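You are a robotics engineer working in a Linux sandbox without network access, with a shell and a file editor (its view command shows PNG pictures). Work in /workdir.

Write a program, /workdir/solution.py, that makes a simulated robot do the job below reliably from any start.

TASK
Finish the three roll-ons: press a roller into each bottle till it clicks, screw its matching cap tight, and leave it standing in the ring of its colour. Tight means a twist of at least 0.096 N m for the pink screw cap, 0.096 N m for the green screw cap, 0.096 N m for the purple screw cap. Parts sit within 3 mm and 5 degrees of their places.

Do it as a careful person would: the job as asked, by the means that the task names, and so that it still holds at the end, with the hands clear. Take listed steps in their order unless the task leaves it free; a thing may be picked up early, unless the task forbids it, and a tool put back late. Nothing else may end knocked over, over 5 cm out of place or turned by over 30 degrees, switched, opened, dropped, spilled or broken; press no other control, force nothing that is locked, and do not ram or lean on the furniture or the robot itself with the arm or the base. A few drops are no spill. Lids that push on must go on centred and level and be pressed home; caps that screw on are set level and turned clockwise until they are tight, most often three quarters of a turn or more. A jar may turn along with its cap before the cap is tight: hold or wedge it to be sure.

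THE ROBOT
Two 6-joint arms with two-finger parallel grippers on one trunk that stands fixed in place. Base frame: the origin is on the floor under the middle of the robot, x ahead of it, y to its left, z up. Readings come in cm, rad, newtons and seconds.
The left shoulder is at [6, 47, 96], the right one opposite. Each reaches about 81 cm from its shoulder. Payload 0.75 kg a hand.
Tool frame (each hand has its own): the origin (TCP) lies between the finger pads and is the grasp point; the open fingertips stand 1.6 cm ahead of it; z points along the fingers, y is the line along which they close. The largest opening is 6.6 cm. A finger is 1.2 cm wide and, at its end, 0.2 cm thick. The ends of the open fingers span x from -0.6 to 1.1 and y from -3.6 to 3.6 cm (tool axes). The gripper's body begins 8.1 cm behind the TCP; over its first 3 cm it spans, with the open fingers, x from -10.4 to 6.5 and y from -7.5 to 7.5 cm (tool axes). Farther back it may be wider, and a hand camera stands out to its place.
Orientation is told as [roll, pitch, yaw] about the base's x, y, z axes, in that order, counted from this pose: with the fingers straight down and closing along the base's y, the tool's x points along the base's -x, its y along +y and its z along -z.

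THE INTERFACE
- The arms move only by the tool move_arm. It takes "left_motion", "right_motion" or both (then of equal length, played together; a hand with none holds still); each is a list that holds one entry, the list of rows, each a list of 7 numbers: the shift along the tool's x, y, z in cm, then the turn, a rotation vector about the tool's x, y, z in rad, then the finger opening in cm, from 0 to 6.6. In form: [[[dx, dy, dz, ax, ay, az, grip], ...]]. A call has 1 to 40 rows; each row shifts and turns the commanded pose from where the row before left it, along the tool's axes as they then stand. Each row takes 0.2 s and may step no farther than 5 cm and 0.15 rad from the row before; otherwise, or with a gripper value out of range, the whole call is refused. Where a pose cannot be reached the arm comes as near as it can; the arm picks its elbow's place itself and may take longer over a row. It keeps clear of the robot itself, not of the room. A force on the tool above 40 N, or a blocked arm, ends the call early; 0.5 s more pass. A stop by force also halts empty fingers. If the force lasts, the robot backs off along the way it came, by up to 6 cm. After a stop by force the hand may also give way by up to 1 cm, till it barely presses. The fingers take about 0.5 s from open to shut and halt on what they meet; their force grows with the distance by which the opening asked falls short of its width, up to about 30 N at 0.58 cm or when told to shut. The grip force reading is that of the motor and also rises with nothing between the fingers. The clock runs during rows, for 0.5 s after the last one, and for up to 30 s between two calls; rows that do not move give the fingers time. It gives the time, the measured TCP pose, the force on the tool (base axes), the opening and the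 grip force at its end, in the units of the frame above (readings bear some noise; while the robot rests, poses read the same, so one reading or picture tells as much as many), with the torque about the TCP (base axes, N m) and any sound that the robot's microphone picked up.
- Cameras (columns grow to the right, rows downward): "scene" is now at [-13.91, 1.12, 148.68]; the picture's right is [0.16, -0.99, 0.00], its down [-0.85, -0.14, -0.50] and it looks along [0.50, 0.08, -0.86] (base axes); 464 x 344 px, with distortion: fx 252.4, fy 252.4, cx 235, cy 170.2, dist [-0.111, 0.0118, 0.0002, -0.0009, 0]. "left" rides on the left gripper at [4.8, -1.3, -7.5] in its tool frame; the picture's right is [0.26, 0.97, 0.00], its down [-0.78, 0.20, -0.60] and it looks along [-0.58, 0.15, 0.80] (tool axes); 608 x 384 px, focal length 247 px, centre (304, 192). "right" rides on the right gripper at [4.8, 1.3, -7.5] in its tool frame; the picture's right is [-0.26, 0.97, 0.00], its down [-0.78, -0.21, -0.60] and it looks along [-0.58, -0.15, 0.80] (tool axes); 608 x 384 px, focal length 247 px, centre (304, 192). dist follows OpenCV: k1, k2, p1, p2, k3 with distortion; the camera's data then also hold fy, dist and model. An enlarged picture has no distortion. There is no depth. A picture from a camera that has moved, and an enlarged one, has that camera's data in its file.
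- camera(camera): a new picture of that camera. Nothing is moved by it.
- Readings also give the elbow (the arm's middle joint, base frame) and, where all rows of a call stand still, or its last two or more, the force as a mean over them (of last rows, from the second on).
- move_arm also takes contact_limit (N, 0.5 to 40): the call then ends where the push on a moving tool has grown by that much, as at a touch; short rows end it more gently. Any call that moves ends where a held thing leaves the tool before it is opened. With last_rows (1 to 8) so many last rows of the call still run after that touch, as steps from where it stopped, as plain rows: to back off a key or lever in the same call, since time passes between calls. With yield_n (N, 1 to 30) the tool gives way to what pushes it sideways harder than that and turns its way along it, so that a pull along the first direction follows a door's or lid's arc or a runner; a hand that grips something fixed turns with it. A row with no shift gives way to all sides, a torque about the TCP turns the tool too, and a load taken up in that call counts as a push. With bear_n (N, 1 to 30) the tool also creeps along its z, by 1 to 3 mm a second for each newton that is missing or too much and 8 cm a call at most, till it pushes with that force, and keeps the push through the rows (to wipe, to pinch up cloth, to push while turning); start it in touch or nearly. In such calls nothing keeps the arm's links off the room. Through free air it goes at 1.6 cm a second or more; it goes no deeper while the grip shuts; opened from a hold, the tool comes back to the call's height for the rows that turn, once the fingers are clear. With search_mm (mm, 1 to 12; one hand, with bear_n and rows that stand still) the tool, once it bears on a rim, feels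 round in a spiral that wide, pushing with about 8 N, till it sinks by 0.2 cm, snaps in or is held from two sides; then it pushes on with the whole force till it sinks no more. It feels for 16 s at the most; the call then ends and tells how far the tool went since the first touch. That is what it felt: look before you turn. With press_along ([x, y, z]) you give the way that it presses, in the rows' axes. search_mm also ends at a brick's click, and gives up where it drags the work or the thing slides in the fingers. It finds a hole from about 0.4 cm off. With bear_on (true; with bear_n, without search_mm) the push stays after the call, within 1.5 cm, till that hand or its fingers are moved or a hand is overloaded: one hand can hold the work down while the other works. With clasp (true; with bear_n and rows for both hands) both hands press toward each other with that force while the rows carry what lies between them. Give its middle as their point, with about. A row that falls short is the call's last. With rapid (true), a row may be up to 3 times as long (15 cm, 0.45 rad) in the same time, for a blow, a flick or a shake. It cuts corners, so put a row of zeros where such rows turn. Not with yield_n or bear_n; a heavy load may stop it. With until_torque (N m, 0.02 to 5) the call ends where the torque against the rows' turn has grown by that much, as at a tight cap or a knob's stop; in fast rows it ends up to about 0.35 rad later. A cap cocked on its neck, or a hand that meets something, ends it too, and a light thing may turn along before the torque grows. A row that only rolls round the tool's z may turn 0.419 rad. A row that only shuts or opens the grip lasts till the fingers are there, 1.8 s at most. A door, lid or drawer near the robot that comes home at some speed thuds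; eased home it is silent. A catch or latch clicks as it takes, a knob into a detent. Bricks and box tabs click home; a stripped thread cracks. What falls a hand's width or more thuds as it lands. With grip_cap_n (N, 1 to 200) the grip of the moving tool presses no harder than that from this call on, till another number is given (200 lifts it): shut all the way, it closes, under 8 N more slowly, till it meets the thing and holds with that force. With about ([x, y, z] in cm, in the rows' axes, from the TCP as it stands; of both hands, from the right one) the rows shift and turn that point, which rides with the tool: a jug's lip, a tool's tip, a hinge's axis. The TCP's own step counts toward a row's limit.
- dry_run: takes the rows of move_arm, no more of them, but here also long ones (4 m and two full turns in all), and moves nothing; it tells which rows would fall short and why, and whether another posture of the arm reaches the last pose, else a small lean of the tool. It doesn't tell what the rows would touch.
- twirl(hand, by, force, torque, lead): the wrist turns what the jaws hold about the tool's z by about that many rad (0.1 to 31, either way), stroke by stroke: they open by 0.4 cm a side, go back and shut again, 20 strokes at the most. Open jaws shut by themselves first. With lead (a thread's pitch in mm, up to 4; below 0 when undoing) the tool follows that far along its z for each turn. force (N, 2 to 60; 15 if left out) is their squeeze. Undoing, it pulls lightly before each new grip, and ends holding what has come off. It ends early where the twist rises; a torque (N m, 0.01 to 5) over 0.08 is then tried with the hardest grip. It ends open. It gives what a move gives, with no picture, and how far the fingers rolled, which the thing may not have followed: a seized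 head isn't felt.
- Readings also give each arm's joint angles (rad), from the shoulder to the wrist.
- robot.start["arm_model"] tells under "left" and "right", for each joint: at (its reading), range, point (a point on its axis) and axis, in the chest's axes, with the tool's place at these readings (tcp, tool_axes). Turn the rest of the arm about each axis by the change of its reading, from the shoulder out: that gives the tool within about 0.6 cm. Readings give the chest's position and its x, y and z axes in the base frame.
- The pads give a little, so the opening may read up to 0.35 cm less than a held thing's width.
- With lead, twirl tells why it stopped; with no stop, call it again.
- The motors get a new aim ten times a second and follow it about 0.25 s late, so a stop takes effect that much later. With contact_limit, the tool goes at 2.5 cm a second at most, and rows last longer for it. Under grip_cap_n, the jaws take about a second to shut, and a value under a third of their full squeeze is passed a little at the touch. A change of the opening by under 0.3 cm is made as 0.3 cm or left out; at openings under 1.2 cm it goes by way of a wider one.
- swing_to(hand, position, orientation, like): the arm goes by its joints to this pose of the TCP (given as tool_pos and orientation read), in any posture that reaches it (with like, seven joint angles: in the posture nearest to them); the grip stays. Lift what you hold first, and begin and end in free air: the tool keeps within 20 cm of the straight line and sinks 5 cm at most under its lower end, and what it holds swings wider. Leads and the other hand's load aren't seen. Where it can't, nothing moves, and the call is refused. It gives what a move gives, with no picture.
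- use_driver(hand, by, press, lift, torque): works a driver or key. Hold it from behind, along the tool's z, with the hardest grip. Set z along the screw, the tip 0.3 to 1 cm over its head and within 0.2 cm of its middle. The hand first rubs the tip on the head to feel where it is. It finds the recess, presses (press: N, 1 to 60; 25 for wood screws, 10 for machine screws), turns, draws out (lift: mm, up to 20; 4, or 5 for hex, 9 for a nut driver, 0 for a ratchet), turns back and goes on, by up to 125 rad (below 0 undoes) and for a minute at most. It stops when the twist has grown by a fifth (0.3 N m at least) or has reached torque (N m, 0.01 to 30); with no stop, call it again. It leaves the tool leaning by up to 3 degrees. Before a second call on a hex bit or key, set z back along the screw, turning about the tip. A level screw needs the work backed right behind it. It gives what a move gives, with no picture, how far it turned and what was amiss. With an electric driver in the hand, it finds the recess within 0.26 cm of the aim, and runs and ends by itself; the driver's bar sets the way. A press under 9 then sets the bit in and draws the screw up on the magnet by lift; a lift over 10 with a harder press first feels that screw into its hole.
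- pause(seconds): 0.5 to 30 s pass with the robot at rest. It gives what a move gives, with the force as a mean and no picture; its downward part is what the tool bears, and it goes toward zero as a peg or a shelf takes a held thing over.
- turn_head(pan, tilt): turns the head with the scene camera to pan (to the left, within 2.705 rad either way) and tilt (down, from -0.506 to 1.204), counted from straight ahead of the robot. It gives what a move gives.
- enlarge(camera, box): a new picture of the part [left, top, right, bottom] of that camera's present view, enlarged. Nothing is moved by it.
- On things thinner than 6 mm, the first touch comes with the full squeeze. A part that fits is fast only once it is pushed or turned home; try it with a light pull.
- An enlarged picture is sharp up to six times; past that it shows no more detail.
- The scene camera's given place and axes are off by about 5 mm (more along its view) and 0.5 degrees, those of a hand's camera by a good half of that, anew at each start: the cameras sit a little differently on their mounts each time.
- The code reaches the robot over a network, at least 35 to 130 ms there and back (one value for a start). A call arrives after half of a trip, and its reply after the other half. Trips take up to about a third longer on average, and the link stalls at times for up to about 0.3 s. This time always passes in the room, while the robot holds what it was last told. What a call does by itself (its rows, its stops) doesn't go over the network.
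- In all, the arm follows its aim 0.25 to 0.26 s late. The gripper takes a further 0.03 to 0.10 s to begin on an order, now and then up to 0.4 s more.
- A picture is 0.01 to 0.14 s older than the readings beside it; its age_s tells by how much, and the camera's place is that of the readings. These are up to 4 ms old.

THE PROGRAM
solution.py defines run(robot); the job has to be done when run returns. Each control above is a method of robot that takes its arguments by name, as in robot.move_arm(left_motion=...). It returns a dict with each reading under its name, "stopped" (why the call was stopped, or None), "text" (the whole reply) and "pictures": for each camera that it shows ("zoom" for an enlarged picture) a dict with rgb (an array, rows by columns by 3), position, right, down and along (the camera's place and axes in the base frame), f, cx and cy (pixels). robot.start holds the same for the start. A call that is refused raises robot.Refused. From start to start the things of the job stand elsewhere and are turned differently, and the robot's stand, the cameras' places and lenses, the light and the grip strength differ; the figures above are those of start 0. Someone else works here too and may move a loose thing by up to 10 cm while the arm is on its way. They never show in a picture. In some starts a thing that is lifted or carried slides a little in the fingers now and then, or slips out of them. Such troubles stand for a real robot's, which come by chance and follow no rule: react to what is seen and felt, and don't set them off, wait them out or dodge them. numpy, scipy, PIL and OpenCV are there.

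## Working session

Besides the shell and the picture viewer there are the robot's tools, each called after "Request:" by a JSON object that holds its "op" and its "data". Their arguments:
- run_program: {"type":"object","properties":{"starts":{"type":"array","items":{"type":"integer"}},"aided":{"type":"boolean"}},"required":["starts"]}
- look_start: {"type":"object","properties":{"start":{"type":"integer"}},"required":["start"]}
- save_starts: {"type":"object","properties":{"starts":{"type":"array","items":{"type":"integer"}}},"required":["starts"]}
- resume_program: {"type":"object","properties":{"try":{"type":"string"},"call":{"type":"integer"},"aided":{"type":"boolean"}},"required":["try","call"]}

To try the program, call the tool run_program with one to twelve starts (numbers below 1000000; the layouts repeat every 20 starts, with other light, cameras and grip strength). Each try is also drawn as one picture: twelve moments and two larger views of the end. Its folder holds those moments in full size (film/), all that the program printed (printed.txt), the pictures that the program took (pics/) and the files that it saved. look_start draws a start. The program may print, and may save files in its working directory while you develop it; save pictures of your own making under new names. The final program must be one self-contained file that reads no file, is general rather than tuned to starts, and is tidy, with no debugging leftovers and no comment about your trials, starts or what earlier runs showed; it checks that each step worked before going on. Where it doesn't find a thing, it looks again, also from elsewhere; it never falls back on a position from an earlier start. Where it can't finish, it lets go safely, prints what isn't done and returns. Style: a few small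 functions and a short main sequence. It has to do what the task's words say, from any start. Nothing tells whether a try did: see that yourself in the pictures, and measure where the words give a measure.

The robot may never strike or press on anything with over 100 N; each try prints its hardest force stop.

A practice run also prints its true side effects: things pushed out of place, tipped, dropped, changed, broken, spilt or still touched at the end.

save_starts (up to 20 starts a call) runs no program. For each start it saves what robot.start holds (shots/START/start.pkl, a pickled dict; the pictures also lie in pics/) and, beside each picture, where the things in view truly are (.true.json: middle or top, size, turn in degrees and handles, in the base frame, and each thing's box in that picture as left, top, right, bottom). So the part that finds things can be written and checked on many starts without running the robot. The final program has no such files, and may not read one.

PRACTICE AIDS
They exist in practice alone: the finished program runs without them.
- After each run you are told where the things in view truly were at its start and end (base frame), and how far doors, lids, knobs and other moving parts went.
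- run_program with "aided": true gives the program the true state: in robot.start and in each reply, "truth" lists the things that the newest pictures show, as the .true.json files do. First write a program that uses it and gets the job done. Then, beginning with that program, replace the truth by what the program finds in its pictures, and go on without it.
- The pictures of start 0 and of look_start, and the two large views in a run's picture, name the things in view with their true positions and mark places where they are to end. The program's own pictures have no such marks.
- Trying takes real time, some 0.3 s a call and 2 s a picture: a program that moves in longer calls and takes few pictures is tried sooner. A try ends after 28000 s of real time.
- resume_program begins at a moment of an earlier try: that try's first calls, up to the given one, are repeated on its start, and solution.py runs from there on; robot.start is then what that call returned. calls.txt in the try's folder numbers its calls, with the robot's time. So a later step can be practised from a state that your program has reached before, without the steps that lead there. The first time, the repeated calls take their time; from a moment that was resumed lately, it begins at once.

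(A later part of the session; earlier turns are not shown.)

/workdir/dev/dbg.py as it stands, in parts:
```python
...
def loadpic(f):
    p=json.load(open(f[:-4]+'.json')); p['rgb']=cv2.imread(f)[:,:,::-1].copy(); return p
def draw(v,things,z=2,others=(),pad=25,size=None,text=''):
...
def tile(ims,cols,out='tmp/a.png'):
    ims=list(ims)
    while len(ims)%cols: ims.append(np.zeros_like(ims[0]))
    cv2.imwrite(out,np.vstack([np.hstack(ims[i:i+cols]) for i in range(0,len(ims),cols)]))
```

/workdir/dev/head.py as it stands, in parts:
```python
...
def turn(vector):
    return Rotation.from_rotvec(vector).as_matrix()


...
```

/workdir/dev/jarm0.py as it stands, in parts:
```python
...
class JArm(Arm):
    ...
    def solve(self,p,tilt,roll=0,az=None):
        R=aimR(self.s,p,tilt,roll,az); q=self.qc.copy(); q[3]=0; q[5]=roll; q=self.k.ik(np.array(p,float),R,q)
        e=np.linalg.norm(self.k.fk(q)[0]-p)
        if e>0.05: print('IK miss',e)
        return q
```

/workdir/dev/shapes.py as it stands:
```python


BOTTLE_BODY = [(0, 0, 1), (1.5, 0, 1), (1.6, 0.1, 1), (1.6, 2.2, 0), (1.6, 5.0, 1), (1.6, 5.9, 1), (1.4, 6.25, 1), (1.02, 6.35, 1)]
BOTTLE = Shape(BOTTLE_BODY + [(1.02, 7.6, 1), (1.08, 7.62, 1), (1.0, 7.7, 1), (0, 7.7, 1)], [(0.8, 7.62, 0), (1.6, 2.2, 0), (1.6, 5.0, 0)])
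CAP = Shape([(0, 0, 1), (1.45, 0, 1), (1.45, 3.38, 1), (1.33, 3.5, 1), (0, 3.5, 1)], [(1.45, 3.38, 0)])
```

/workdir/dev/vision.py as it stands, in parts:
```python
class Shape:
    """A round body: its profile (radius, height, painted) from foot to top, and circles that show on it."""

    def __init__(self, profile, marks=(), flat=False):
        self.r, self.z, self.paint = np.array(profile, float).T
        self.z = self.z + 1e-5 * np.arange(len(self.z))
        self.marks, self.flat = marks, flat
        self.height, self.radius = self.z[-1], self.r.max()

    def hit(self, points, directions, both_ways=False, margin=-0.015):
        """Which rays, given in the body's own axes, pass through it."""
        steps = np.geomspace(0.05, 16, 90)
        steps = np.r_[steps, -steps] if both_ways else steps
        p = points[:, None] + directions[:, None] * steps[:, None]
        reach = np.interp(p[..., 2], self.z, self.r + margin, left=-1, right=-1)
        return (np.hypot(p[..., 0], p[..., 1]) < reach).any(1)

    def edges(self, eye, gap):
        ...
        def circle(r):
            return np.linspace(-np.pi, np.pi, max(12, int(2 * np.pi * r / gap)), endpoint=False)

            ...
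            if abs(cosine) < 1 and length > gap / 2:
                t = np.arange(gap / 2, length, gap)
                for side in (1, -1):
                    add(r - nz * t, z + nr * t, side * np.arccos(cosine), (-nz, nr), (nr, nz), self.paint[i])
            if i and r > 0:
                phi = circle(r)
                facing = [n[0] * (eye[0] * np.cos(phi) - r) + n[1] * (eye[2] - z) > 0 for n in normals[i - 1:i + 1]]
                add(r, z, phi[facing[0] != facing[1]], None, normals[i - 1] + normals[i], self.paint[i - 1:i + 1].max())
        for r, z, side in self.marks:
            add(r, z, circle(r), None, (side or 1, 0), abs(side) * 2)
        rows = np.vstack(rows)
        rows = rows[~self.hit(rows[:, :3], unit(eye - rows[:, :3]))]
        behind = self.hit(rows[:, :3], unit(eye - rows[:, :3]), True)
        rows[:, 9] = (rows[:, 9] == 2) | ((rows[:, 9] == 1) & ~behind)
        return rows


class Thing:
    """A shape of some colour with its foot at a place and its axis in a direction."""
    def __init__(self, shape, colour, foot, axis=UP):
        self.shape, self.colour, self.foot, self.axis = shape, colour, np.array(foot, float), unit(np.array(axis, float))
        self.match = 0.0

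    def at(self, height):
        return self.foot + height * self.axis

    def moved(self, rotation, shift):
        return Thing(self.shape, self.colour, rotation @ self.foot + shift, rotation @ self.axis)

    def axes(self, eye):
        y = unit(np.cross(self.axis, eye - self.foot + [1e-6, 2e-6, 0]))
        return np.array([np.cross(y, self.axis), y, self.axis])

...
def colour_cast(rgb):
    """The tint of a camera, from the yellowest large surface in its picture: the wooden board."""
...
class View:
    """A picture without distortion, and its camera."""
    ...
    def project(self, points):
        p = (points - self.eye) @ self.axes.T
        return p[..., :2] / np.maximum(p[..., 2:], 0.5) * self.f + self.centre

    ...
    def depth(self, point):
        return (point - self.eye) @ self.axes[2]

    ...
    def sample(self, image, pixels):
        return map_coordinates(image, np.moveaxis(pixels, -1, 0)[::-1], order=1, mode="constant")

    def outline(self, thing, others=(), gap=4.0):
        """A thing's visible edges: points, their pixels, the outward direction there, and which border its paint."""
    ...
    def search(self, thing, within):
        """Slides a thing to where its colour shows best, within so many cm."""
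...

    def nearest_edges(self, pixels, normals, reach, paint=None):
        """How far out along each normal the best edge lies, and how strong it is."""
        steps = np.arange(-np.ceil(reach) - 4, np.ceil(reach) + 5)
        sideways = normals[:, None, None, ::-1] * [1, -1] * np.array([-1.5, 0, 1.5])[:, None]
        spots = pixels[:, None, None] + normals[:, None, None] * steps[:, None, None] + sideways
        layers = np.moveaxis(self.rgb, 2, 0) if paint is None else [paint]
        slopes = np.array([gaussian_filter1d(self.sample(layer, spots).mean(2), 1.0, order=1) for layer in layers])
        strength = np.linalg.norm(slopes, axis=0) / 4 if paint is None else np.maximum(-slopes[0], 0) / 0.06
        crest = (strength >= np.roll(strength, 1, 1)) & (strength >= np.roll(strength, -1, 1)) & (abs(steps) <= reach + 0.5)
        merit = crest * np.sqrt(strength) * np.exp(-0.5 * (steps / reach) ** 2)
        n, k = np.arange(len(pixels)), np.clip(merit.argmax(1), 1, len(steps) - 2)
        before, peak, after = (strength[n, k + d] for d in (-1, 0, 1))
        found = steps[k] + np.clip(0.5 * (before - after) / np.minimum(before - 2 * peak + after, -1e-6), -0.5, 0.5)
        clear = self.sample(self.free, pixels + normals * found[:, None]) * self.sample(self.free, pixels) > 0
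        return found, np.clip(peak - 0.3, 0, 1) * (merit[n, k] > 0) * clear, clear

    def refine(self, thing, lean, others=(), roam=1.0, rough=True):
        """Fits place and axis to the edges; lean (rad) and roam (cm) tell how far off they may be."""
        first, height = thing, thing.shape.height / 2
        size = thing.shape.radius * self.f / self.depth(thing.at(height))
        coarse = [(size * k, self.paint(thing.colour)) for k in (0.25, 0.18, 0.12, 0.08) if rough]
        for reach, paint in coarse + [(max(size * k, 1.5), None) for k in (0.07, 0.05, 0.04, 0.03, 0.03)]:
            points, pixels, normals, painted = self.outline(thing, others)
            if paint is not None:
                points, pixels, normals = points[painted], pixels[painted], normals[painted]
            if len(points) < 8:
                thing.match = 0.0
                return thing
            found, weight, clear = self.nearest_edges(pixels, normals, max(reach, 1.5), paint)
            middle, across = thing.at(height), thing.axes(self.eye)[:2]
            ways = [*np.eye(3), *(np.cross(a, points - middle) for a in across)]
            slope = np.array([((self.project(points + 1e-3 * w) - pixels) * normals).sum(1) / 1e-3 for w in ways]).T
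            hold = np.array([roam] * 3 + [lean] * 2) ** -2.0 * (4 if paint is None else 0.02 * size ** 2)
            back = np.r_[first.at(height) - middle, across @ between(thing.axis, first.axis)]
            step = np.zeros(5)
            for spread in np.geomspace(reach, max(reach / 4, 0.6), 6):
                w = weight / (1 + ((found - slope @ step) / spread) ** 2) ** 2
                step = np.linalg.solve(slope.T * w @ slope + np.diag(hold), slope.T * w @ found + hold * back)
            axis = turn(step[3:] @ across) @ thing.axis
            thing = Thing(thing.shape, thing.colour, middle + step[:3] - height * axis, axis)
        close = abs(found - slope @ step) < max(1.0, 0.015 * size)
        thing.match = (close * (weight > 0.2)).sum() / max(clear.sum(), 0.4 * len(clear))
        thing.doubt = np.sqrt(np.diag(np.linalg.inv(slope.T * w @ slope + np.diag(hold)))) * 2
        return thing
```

View /workdir/tmp/a.png

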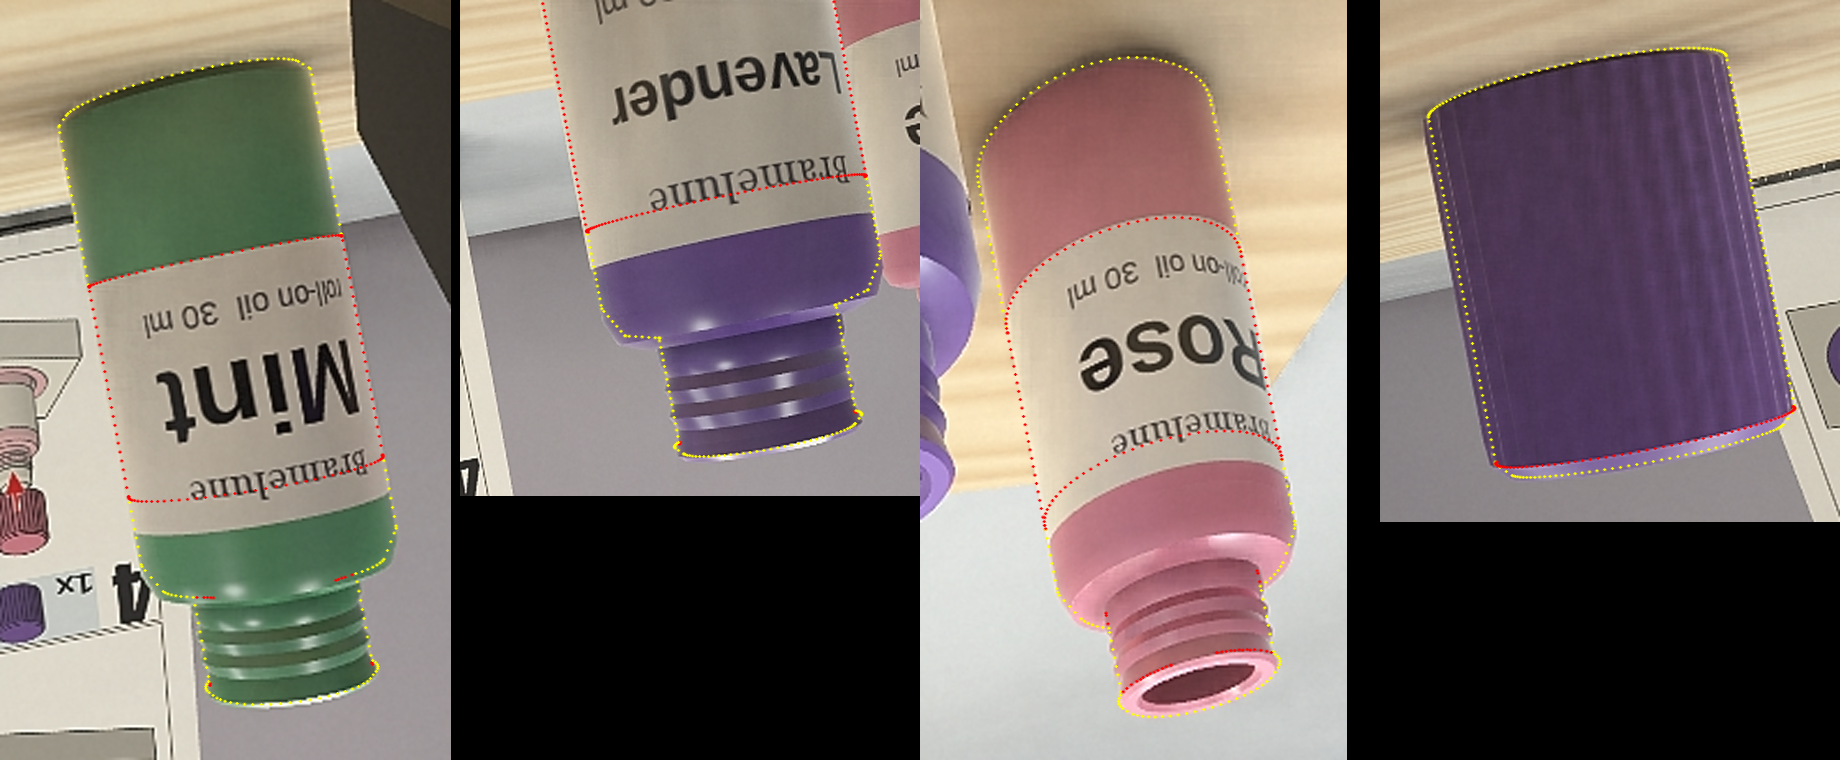

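```bash
cd /workdir; cat >> dev/dbg.py <<'E'
def unwarp(v,t,z0,z1,rmax,s=200,mode='sil'):
    ax=t.axes(v.eye); e=ax@(v.eye-t.foot)
    Z,Rr=np.meshgrid(np.arange(z1,z0,-1/s),np.arange(-rmax,rmax,1/s),indexing='ij')
    c=abs(Rr)/e[0]; P=np.dstack([abs(Rr)*c,Rr*np.sqrt(1-c*c),Z])
    u=v.project(P@ax+t.foot).astype(np.float32); im=cv2.remap(v.rgb,u[...,0],u[...,1],cv2.INTER_CUBIC)[:,:,::-1].clip(0,255).astype(np.uint8).copy()
    g=im.copy()
    for r in np.arange(-2.4,2.41,.2):
        x=int(round((r+rmax)*s)); cv2.line(g,(x,0),(x,g.shape[0]),(255,255,0)); cv2.putText(im,f'{abs(r):.1f}',(x-10,10),0,.35,(0,255,255))
    for z in np.arange(-2,12,.2):
        y=int(round((z1-z)*s)); cv2.line(g,(0,y),(g.shape[1],y),(255,255,0)); cv2.putText(im,f'{z:.1f}',(0,y+4),0,.35,(0,255,255))
    print('eye',e)
    return cv2.addWeighted(im,.8,g,.2,0)
E
sed -i 's/(1.6, 5.0, 1), (1.6, 5.9, 1), (1.4, 6.25, 1), (1.02, 6.35, 1)/(1.6, 5.4, 1), (1.6, 6.1, 1), (1.48, 6.33, 1), (1.0, 6.48, 1)/; s/(1.6, 5.0, 0)/(1.6, 5.4, 0)/' dev/shapes.py
cat > tmp/t1.py <<'E'
for f in 'head vision shapes dbg'.split(): exec(open(f'dev/{f}.py').read())
cast=np.zeros(2); ims=[]
v=View(loadpic(f'runs/005_start0/pics/086_zoom.png'),cast); t=v.refine(v.refine(v.search(Thing(BOTTLE,'purple',[39.5,8.2,74.9]),3),.1),.1); print(t.foot,t.axis,t.match)
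v=View(loadpic(f'runs/005_start0/pics/085_zoom.png'),cast); ims.append(unwarp(v,t,5.2,8.2,1.8))
v=View(loadpic(f'runs/005_start0/pics/099_zoom.png'),cast); t=v.refine(v.refine(v.search(Thing(CAP,'purple',[64,-19.2,74.9]),3),.1),.1); ims.append(unwarp(v,t,-.3,3.7,1.7,150))
ROL=Shape([(0,0,0),(1.25,0,0),(1.25,.9,0),(1.05,.9,1),(1.05,1.15,1),(.95,1.15,1),(.95,1.9,1),(.82,2.2,0),(.6,2.52,0),(.3,2.68,0),(0,2.72,0)])
v=View(loadpic(f'runs/004_start0/pics/182_zoom.png'),cast); t=v.search(Thing(ROL,'white',[37.5,-2.9,74.9],[.02,.02,1]),2); t=v.refine(v.refine(t,.01),.05,rough=False); print(t.foot,t.axis,t.match)
ims.append(draw(v,[t],size=(600,600)))
cv2.imwrite('tmp/a.png',np.hstack([i[:600] for i in ims]))
E
python3 tmp/t1.py
```

```text
[39.31  7.75 74.73] [ 0.01 -0.01  1.  ] 0.864406779661017
eye [13.78  0.    6.37]
eye [13.41  0.    2.14]
[37.89 -1.68 75.25] [0.02 0.03 1.  ] 0.3401015228426396
```

View /workdir/tmp/a.png

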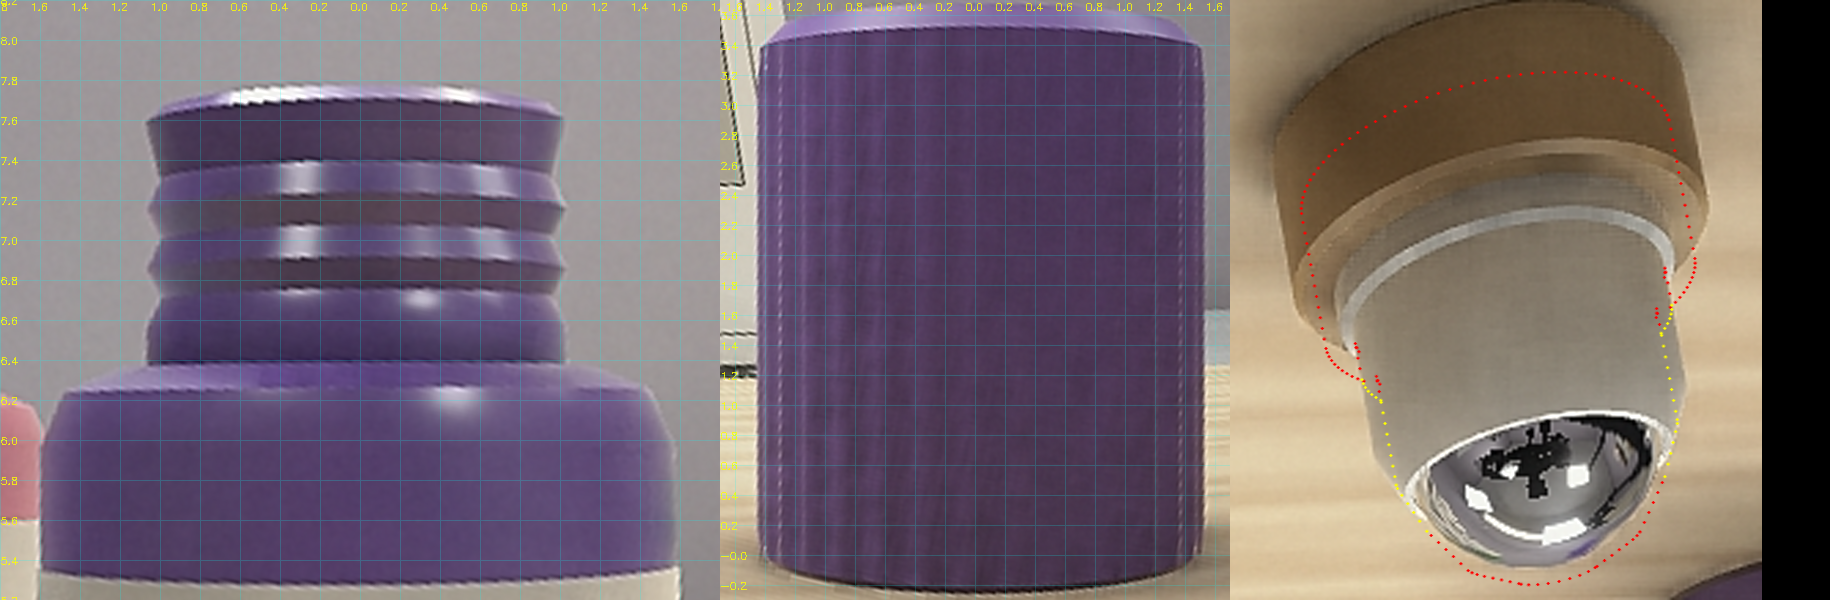

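```bash
cd /workdir; python3 - <<'E'
s=open('dev/vision.py').read()
old=s[s.index('    def nearest_edges'):s.index('    def refine')]
new='''    def nearest_edges(self, pixels, normals, reach, paint, painted, rough):
        """How far out along each normal the best edge lies, how strong it is, and whether it is in plain view."""
        steps = np.arange(-np.ceil(reach) - 5, np.ceil(reach) + 6)
        sideways = normals[:, None, None, ::-1] * [1, -1] * np.array([-1.5, 0, 1.5])[:, None]
        spots = pixels[:, None, None] + normals[:, None, None] * steps[:, None, None] + sideways

        def slope(layer, blur):
            return gaussian_filter1d(self.sample(layer, spots).mean(2), blur, order=1)

        border = np.maximum(-slope(paint, 1.6), 0) / 0.06
        strength = border if rough else np.linalg.norm([slope(self.rgb[..., k], 1.0) for k in range(3)], axis=0) / 3
        crest = (strength >= np.roll(strength, 1, 1)) & (strength >= np.roll(strength, -1, 1)) & (abs(steps) <= reach + 0.5)
        merit = crest * np.sqrt(strength) * np.exp(-0.5 * (steps / reach) ** 2)
        merit[painted] *= np.clip(border[painted], 0.1, 1)
        n, k = np.arange(len(pixels)), np.clip(merit.argmax(1), 1, len(steps) - 2)
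        before, peak, after = (strength[n, k + d] for d in (-1, 0, 1))
        found = steps[k] + np.clip(0.5 * (before - after) / np.minimum(before - 2 * peak + after, -1e-6), -0.5, 0.5)
        clear = self.sample(self.free, pixels + normals * found[:, None]) * self.sample(self.free, pixels) > 0
        return found, np.clip(peak - 0.3, 0, 1) * (merit[n, k] > 0) * clear, clear

'''
s=s.replace(old,new)
s=s.replace('''        coarse = [(size * k, self.paint(thing.colour)) for k in (0.25, 0.18, 0.12, 0.08) if rough]
        for reach, paint in coarse + [(max(size * k, 1.5), None) for k in (0.07, 0.05, 0.04, 0.03, 0.03)]:
            points, pixels, normals, painted = self.outline(thing, others)
            if paint is not None:
                points, pixels, normals = points[painted], pixels[painted], normals[painted]
''','''        paint = self.paint(thing.colour)
        for stage, reach in enumerate([0.25, 0.18, 0.12, 0.08] * rough + [0.08, 0.06, 0.04, 0.03, 0.03], -4 * rough):
            reach = max(size * reach, 1.5)
            points, pixels, normals, painted = self.outline(thing, others)
            if stage < 0:
                points, pixels, normals, painted = points[painted], pixels[painted], normals[painted], painted[painted]
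''').replace("self.nearest_edges(pixels, normals, max(reach, 1.5), paint)","self.nearest_edges(pixels, normals, reach, paint, painted, stage < 0)").replace("(4 if paint is None else 0.02 * size ** 2)","(0.01 * size ** 2 if stage < 0 else 4)")
open('dev/vision.py','w').write(s)
E
cat > dev/calib.py <<'E'
from scipy.spatial import cKDTree
def calibrate(make,par,obs,fixed=(),rounds=4,lean=.1):
    """obs: list of [view, thing, others]; par dict"""
    names=[k for k in par if k not in fixed]; par=dict(par)
    for rd in range(rounds):
        H=np.eye(len(names))*(1/0.05)**2; g=np.zeros(len(names)); rms=[]
        for o in obs:
            v=o[0]; t=o[1]=v.refine(Thing(make(par),o[1].colour,o[1].foot,o[1].axis),lean,rough=False)
            P,u,n,pa=v.outline(t); size=t.shape.radius*v.f/v.depth(t.at(t.shape.height/2)); reach=max(2,size*(.06 if rd<2 else .03))
            f,w,_=v.nearest_edges(u,n,reach,v.paint(t.colour),pa,False); E=u+n*f[:,None]
            def res(t):
                _,u2,n2,_=v.outline(t,gap=1.5); i=cKDTree(np.c_[u2,n2*4]).query(np.c_[u,n*4])[1]; return ((E-u2[i])*n2[i]).sum(1)
            r0=res(t); cols=[]; h=.004
            for k in names: cols.append((res(Thing(make({**par,k:par[k]+h}),t.colour,t.foot,t.axis))-r0)/h)
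            for e in np.eye(3): cols.append((res(t.moved(np.eye(3),e*h))-r0)/h)
            for a in t.axes(v.eye)[:2]: cols.append((res(Thing(t.shape,t.colour,t.foot,turn(a*.001)@t.axis))-r0)/.001)
            J=np.array(cols).T; lim=v.f/v.depth(t.at(t.shape.height/2))*2.5; w=w*(abs(J[:,:-2]).max(1)<lim)/(1+(r0/(reach/2.5))**2)**2
            A=J.T*w@J; b=J.T*w@r0; m=len(names); S=np.linalg.solve(A[m:,m:],np.c_[A[m:,:m],b[m:]])
            H+=A[:m,:m]-A[:m,m:]@S[:,:m]; g+=b[:m]-A[:m,m:]@S[:,m]; rms.append(t.match)
        d=-np.linalg.solve(H,g)
        for k,x in zip(names,d): par[k]=round(float(par[k]+x),3)
        print(rd,'match',np.mean(rms).round(3),par)
    return par
def pk(s): return pickle.load(open(f'runs/006_start{s}/pics.pkl','rb'))
def tr(T,n): return np.array(sorted(t['centre'] for t in T if n in t['name'])[0][:2]+[74.9])
SS=[1,3,6,9,12,14,15,17]
E
cat > tmp/t2.py <<'E'
for f in 'head vision shapes dbg calib'.split(): exec(open(f'dev/{f}.py').read())
def mkb(p): return Shape([(0,0,1),(p['r0'],0,1),(1.6,p['z0'],1),(1.6,p['l0'],0),(1.6,p['l1'],1),(1.6,p['s0'],1),(p['r1'],p['s1'],1),(1.05,p['s2'],1),(1.05,6.56,1),(1.0,6.71,1),(1.05,6.86,1),(1.0,7.02,1),(1.05,7.17,1),(.99,7.33,1),(p['rn'],p['zn'],1),(p['rt'],p['h'],1),(0,p['h'],1)],[(p['ri'],p['zi'],0),(1.61,p['l0'],0),(1.61,p['l1'],0)])
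par=dict(r0=1.5,z0=.1,l0=2.2,l1=5.36,s0=6,r1=1.48,s1=6.24,s2=6.4,rn=1.05,zn=7.62,rt=.97,h=7.7,ri=.75,zi=7.65)
obs=[]; z=np.zeros(2)
def add(v,t,w=3): t=v.refine(v.search(t,w),.1); obs.append([v,t])
for f,c,p in [('005_start0/pics/092','green',[48.2,8.3]),('005_start0/pics/085','purple',[39.5,8.2]),('005_start0/pics/086','purple',[39.5,8.2]),('004_start0/pics/191','pink',[40.4,16.8]),('004_start0/pics/191','purple',[39.5,8.2]),('002_start0/pics/005','pink',[40.4,16.8]),('002_start0/pics/005','green',[48.2,8.3])]:
    add(View(loadpic(f'runs/{f}_zoom.png'),z),Thing(mkb(par),c,p+[74.9]))
for s in SS:
    T,pics=pk(s)
    for i in (3,11): add(View(pics[i][2],colour_cast(pics[i-1][2]['rgb'])),Thing(mkb(par),'purple',tr(T,'lav')))
calibrate(mkb,par,obs,rounds=5)
tile([draw(v,[t],size=(230,380),text=f'{t.match:.2f}') for v,t in obs[:16]],8)
def mkc(p): return Shape([(0,0,1),(p['r0'],0,1),(1.45,p['z0'],1),(1.45,p['z1'],1),(p['rt'],p['h'],1),(0,p['h'],1)],[(1.45,p['z1'],0)])
par=dict(r0=1.4,z0=.05,z1=3.35,rt=1.32,h=3.47); obs=[]
for f,c,p in [('005_start0/pics/099','purple',[64,-19.2]),('004_start0/pics/198','green',[73.4,-22.8]),('002_start0/pics/009','pink',[64,-28.1]),('002_start0/pics/009','purple',[64,-19.2])]:
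    add(View(loadpic(f'runs/{f}_zoom.png'),z),Thing(mkc(par),c,p+[74.9]))
for s in SS[:-1]:
    T,pics=pk(s); add(View(pics[7][2],colour_cast(pics[6][2]['rgb'])),Thing(mkc(par),'green',tr(T,'green')))
calibrate(mkc,par,obs)
tile([draw(v,[t],size=(300,350),text=f'{t.match:.2f}') for v,t in obs[:6]],6,'tmp/b.png')
E
time python3 tmp/t2.py
```

```text
0 match 0.611 {'r0': 1.508, 'z0': 0.101, 'l0': 2.179, 'l1': 5.373, 's0': 5.968, 'r1': 1.483, 's1': 6.252, 's2': 6.406, 'rn': 1.054, 'zn': 7.614, 'rt': 0.993, 'h': 7.684, 'ri': 0.75, 'zi': 7.65}
1 match 0.626 {'r0': 1.504, 'z0': 0.104, 'l0': 2.171, 'l1': 5.377, 's0': 5.94, 'r1': 1.478, 's1': 6.258, 's2': 6.405, 'rn': 1.055, 'zn': 7.609, 'rt': 1.025, 'h': 7.658, 'ri': 0.759, 'zi': 7.612}
2 match 0.642 {'r0': 1.504, 'z0': 0.106, 'l0': 2.169, 'l1': 5.38, 's0': 5.925, 'r1': 1.477, 's1': 6.256, 's2': 6.408, 'rn': 1.054, 'zn': 7.608, 'rt': 1.027, 'h': 7.654, 'ri': 0.759, 'zi': 7.612}
3 match 0.64 {'r0': 1.505, 'z0': 0.105, 'l0': 2.167, 'l1': 5.38, 's0': 5.909, 'r1': 1.476, 's1': 6.256, 's2': 6.409, 'rn': 1.053, 'zn': 7.605, 'rt': 1.027, 'h': 7.651, 'ri': 0.766, 'zi': 7.585}
4 match 0.649 {'r0': 1.506, 'z0': 0.105, 'l0': 2.167, 'l1': 5.382, 's0': 5.897, 'r1': 1.474, 's1': 6.257, 's2': 6.412, 'rn': 1.052, 'zn': 7.606, 'rt': 1.028, 'h': 7.65, 'ri': 0.766, 'zi': 7.585}
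0 match 0.96 {'r0': 1.403, 'z0': 0.046, 'z1': 3.303, 'rt': 1.304, 'h': 3.454}
1 match 0.978 {'r0': 1.403, 'z0': 0.048, 'z1': 3.296, 'rt': 1.298, 'h': 3.452}
2 match 0.979 {'r0': 1.409, 'z0': 0.044, 'z1': 3.292, 'rt': 1.298, 'h': 3.448}
3 match 0.979 {'r0': 1.413, 'z0': 0.042, 'z1': 3.289, 'rt': 1.297, 'h': 3.445}
real	0m36.680s
user	0m36.472s
sys	0m0.444s
```

View /workdir/tmp/a.png

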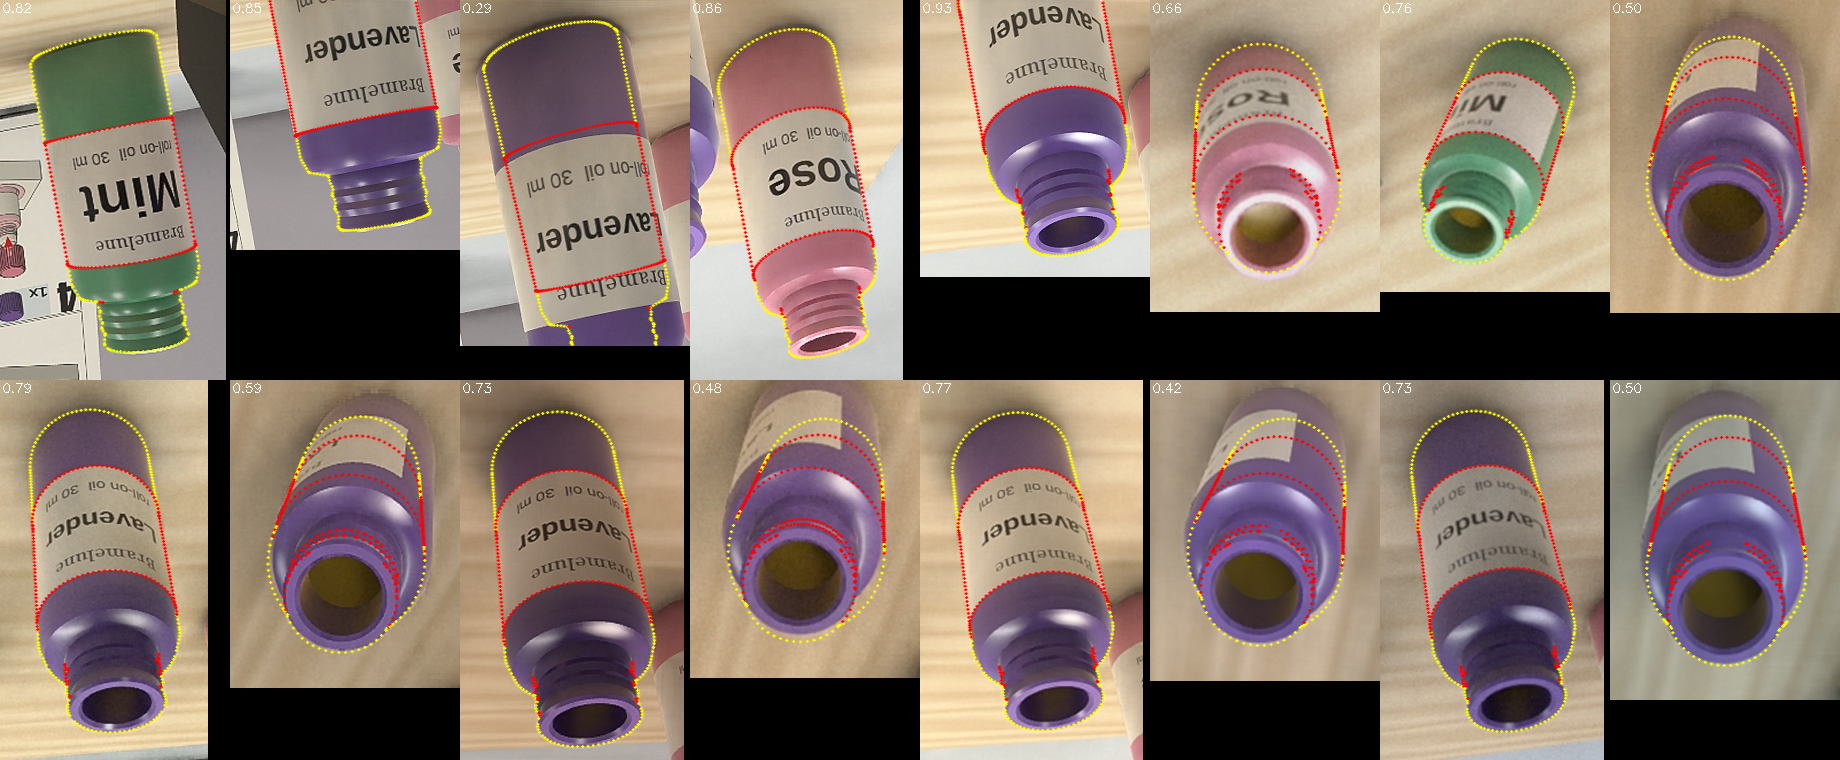

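View /workdir/tmp/b.png

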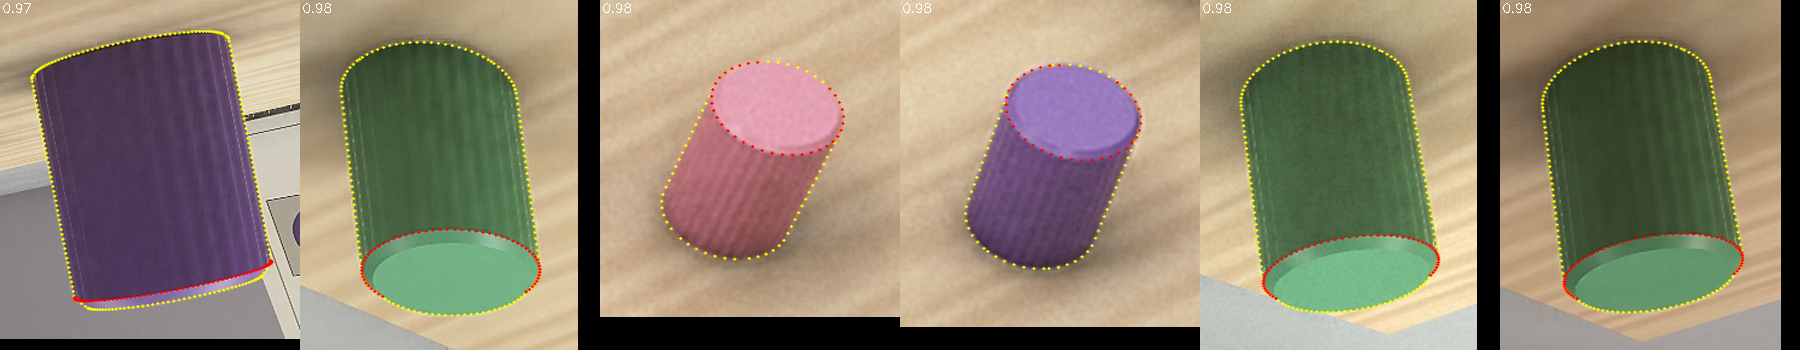

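```bash
cd /workdir; python3 - <<'E'
s=open('dev/vision.py').read()
s=s.replace('''    def __init__(self, profile, marks=(), flat=False):
        self.r, self.z, self.paint = np.array(profile, float).T
        self.z = self.z + 1e-5 * np.arange(len(self.z))
        self.marks, self.flat = marks, flat
''','''    def __init__(self, profile, marks=(), flat=False, dish=0.0):
        self.r, self.z, self.paint = np.array(profile, float).T
        self.z = self.z + 1e-5 * np.arange(len(self.z))
        self.marks, self.flat, self.dish = marks, flat, dish
''')
s=s.replace("return (np.hypot(p[..., 0], p[..., 1]) < reach).any(1)","return ((np.hypot(p[..., 0], p[..., 1]) < reach) & (p[..., 2] < self.height - self.dish)).any(1)")
s=s.replace('''        for r, z, side in self.marks:
            add(r, z, circle(r), None, (side or 1, 0), abs(side) * 2)
''','''        for r, z, *away in self.marks:
            add(r, z, circle(r), None, away or (1, 0), 2 * bool(away))
''')
s=s.replace("hold = np.array([roam] * 3 + [lean] * 2) ** -2.0 * (0.01 * size ** 2 if stage < 0 else 4)","hold = np.array([roam] * 3 + [lean] * 2) ** -2.0 * (0.05 * size ** 2 if stage < 0 else 4)")
s+='''
    def locate(self, thing, within, lean, others=()):
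        """Finds a thing near where it is expected, trying several leans toward the camera."""
        start = self.search(thing, within)
        across, top = start.axes(self.eye)[1], start.at(0.8 * start.shape.height)
        leans = [turn(across * a) for a in np.linspace(-lean, lean, 2 * int(lean / 0.05) + 1) * (lean >= 0.05)]
        best = max((self.refine(start.moved(r, top - r @ top), lean, others) for r in leans), key=lambda t: t.match)
        return self.refine(best, lean, others, rough=False)
'''
open('dev/vision.py','w').write(s)
s=open('tmp/t2.py').read()
s=s[:s.index('def mkc')]
s=s.replace("[(p['ri'],p['zi'],0),(1.61,p['l0'],0),(1.61,p['l1'],0)])","[(p['ri'],p['zi']),(p['rn'],p['zn']),(1.61,p['l0'],0,1),(1.61,p['l1'],0,-1)],dish=.14)").replace("t=v.refine(v.search(t,w),.1)","t=v.locate(t,w,.1)").replace("l0=2.2,l1=5.36,s0=6","l0=2.17,l1=5.38,s0=5.98").replace("zi=7.65","zi=7.58").replace("('005_start0/pics/086','purple',[39.5,8.2]),","")
open('tmp/t2.py','w').write(s)
E
time python3 tmp/t2.py
```

```text
0 match 0.738 {'r0': 1.503, 'z0': 0.1, 'l0': 2.171, 'l1': 5.39, 's0': 5.95, 'r1': 1.477, 's1': 6.256, 's2': 6.406, 'rn': 1.053, 'zn': 7.633, 'rt': 0.984, 'h': 7.686, 'ri': 0.748, 'zi': 7.604}
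1 match 0.738 {'r0': 1.502, 'z0': 0.101, 'l0': 2.17, 'l1': 5.393, 's0': 5.926, 'r1': 1.485, 's1': 6.255, 's2': 6.411, 'rn': 1.054, 'zn': 7.638, 'rt': 0.998, 'h': 7.678, 'ri': 0.747, 'zi': 7.615}
2 match 0.743 {'r0': 1.504, 'z0': 0.101, 'l0': 2.17, 'l1': 5.393, 's0': 5.909, 'r1': 1.486, 's1': 6.256, 's2': 6.41, 'rn': 1.055, 'zn': 7.639, 'rt': 1.002, 'h': 7.677, 'ri': 0.748, 'zi': 7.615}
3 match 0.744 {'r0': 1.504, 'z0': 0.102, 'l0': 2.171, 'l1': 5.393, 's0': 5.896, 'r1': 1.487, 's1': 6.256, 's2': 6.41, 'rn': 1.055, 'zn': 7.64, 'rt': 1.008, 'h': 7.675, 'ri': 0.748, 'zi': 7.615}
4 match 0.747 {'r0': 1.508, 'z0': 0.102, 'l0': 2.171, 'l1': 5.394, 's0': 5.886, 'r1': 1.487, 's1': 6.256, 's2': 6.41, 'rn': 1.055, 'zn': 7.642, 'rt': 1.012, 'h': 7.673, 'ri': 0.748, 'zi': 7.616}
real	0m42.249s
user	0m42.071s
sys	0m0.376s
```

View /workdir/tmp/a.png

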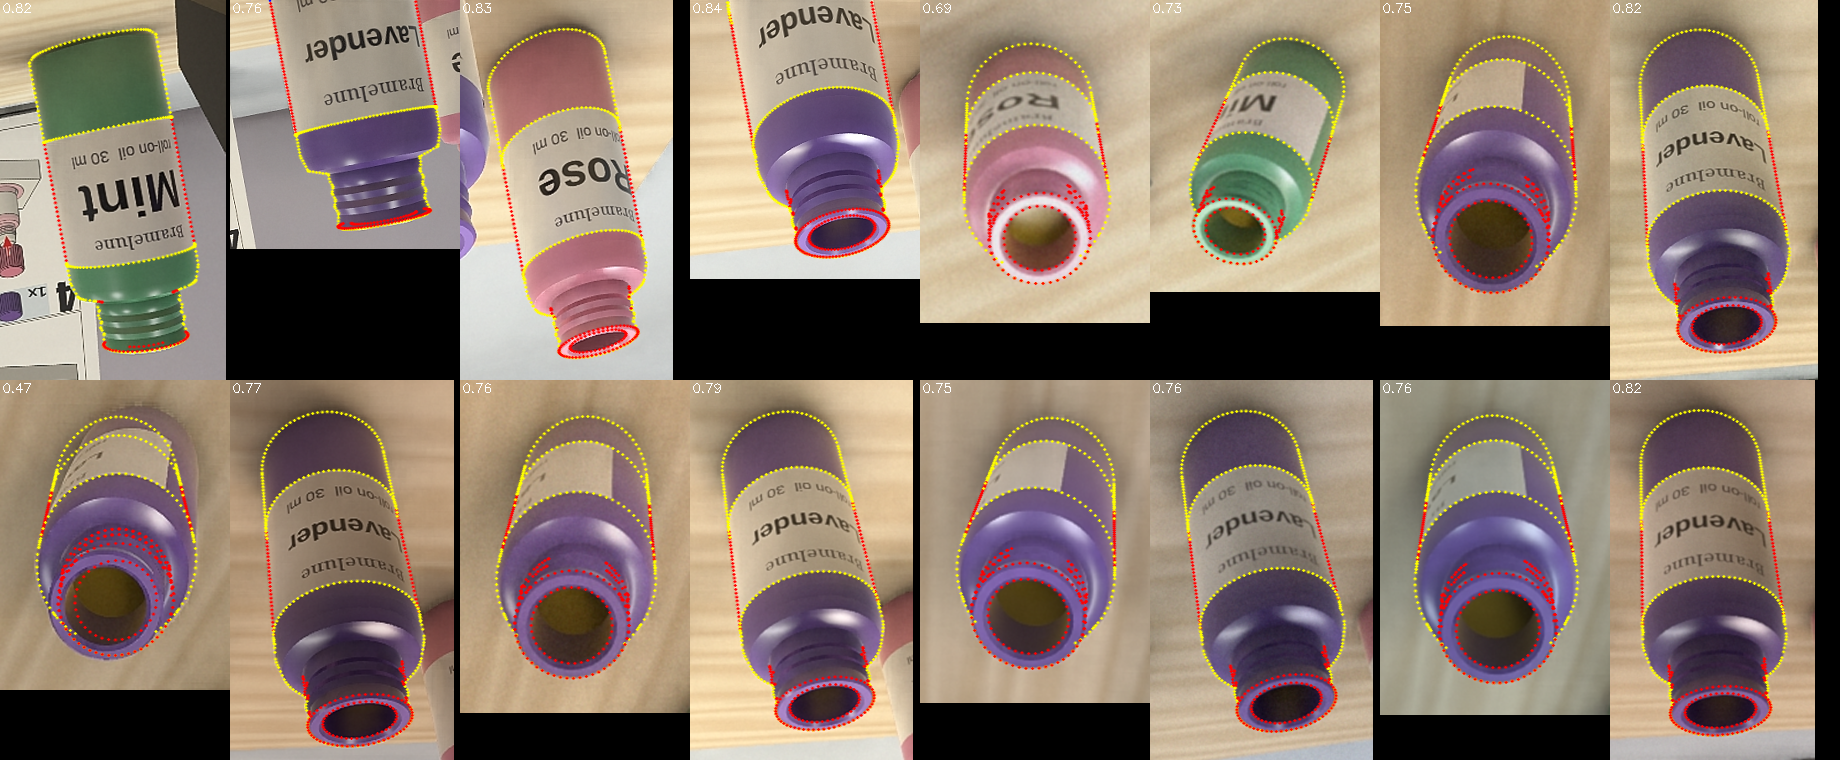

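```bash
cd /workdir; python3 - <<'E'
s=open('dev/vision.py').read()
old=s[s.index("        across, top = start.axes"):s.index("        best = max((self.refine")]
s=s.replace(old,'''        across, top = start.axes(self.eye)[:2], start.at(0.8 * start.shape.height)
        ways = [(0, 0)] + [(np.sin(a), np.cos(a)) for a in np.arange(6 * (lean > 0.04)) * np.pi / 3]
        leans = [turn(0.9 * lean * np.array(way) @ across) for way in ways]
''')
open('dev/vision.py','w').write(s)
E
cat > tmp/t3.py <<'E'
for f in 'head vision shapes dbg calib'.split(): exec(open(f'dev/{f}.py').read())
def ball(p): 
    a0=np.arcsin(np.clip((p['h2']-p['zb'])/p['rb'],-1,1)); return [(p['rb']*np.cos(a)*(a<1.57),p['zb']+p['rb']*np.sin(a),1) for a in np.linspace(a0,np.pi/2,7)]
def mk(p): return Shape([(0,-.2,0),(p['rc'],-.2,0),(p['rc'],p['c0'],0),(p['rc2'],p['c1'],0),(1.05,p['c1'],1),(1.05,p['f1'],1),(p['rh'],p['f1'],1),(p['rh'],p['h1'],1),(p['rl'],p['h2'],1)]+ball(p),[(p['rc'],p['c0']),(1.05,p['f1']),(p['rh'],p['f1']),(p['rl'],p['h2'])])
par=dict(rc=1.33,c0=.62,rc2=1.27,c1=.7,f1=1.0,rh=.97,h1=1.75,rl=.81,h2=2.05,rb=.78,zb=1.72)
obs=[]; z=np.zeros(2)
def add(v,t,w=2.5): t=v.locate(t,w,.08); obs.append([v,t])
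for f,p in [('004_start0/pics/182',[37.5,-2.9]),('004_start0/pics/183',[33.7,1.1]),('002_start0/pics/004',[33.7,1.1]),('002_start0/pics/002',[33.7,1.1])]:
    add(View(loadpic(f'runs/{f}_zoom.png'),z),Thing(mk(par),'white',p+[75.1]),1.5)
for s in SS:
    T,pics=pk(s); add(View(pics[5][2],colour_cast(pics[4][2]['rgb'])),Thing(mk(par),'white',tr(T,'roller')+[0,0,.2]))
calibrate(mk,par,obs,rounds=5)
ims=[draw(v,[t],size=(300,350),text=f'{t.match:.2f} {t.axis}',pad=12) for v,t in obs[:12]]
def mk(p): return Shape([(0,0,1),(p['ro'],0,1),(p['ro'],0.01,1),(0,0.01,1)],[(p['ri'],.02,-1,0),(p['rw'],.02)],flat=True)
par=dict(ro=2.45,ri=1.9,rw=1.75); obs=[]
for s in SS:
    T,pics=pk(s); add(View(pics[9][2],colour_cast(pics[8][2]['rgb'])),Thing(mk(par),'green',tr(T,'stand')+[0,0,2.6]))
par=calibrate(mk,par,obs,rounds=3,fixed=['ro'])
for v,t in obs:
    e=np.array([np.cos(-.8),np.sin(-.8),0])*5.6; a=v.locate(t.moved(np.eye(3),e),1,.03); a=v.locate(Thing(t.shape,'purple',t.foot+e,t.axis),1,.03); print(t.foot,t.axis,a.axis,np.linalg.norm(a.foot-t.foot),(a.foot-t.foot)@t.axis,a.match)
tile(ims+[draw(v,[t],size=(300,350),text=f'{t.match:.2f} {t.axis}') for v,t in obs[:6]],6)
E
time python3 tmp/t3.py
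```

```text
0 match 0.601 {'rc': 1.325, 'c0': 0.633, 'rc2': 1.262, 'c1': 0.719, 'f1': 1.007, 'rh': 0.976, 'h1': 1.742, 'rl': 0.807, 'h2': 2.054, 'rb': 0.776, 'zb': 1.742}
1 match 0.633 {'rc': 1.316, 'c0': 0.647, 'rc2': 1.249, 'c1': 0.738, 'f1': 1.005, 'rh': 0.981, 'h1': 1.739, 'rl': 0.805, 'h2': 2.058, 'rb': 0.765, 'zb': 1.765}
2 match 0.687 {'rc': 1.311, 'c0': 0.653, 'rc2': 1.238, 'c1': 0.744, 'f1': 1.004, 'rh': 0.98, 'h1': 1.75, 'rl': 0.804, 'h2': 2.056, 'rb': 0.758, 'zb': 1.773}
3 match 0.719 {'rc': 1.308, 'c0': 0.655, 'rc2': 1.225, 'c1': 0.754, 'f1': 1.001, 'rh': 0.979, 'h1': 1.759, 'rl': 0.804, 'h2': 2.053, 'rb': 0.75, 'zb': 1.782}
4 match 0.723 {'rc': 1.305, 'c0': 0.656, 'rc2': 1.219, 'c1': 0.755, 'f1': 0.997, 'rh': 0.977, 'h1': 1.775, 'rl': 0.803, 'h2': 2.054, 'rb': 0.746, 'zb': 1.785}
0 match 0.547 {'ro': 2.45, 'ri': 1.858, 'rw': 1.767}
1 match 0.829 {'ro': 2.45, 'ri': 1.858, 'rw': 1.79}
2 match 0.787 {'ro': 2.45, 'ri': 1.858, 'rw': 1.791}
[56.55 -5.52 77.12] [ 0.03 -0.01  1.  ] [ 0.02 -0.01  1.  ] 5.5259200775495305 -0.01850174904899222 0.8642857142857143
[57.37 -3.82 77.45] [-0.01 -0.04  1.  ] [-0.01 -0.04  1.  ] 5.519553654834348 -0.009701567373720372 0.8492753623188406
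[57.06 -3.47 77.26] [-0.02 -0.03  1.  ] [-0.02 -0.03  1.  ] 5.517277513392247 -0.004588432017872908 0.8559077809798271
[56.11 -4.98 77.3 ] [-0.02  0.01  1.  ] [-0.02  0.01  1.  ] 5.518324115613656 -0.0008101763723438466 0.8267477203647416
[56.47 -3.79 77.49] [ 0.02 -0.04  1.  ] [ 0.02 -0.04  1.  ] 5.535709550372685 -0.033723836817610334 0.8555133079847909
[56.96 -4.92 77.41] [ 0.01 -0.04  1.  ] [ 0.01 -0.04  1.  ] 5.520323920737522 -0.006383902342686116 0.8136645962732919
[56.44 -4.55 77.95] [-0.04 -0.    1.  ] [-0.04 -0.    1.  ] 5.519117871482439 -0.005659375962182503 0.8562874251497006
[57.01 -3.42 77.73] [-0.01 -0.03  1.  ] [-0.01 -0.03  1.  ] 5.51883253899305 -0.009540484459755739 0.8427299703264095
real	0m28.502s
user	0m28.468s
sys	0m0.230s
```

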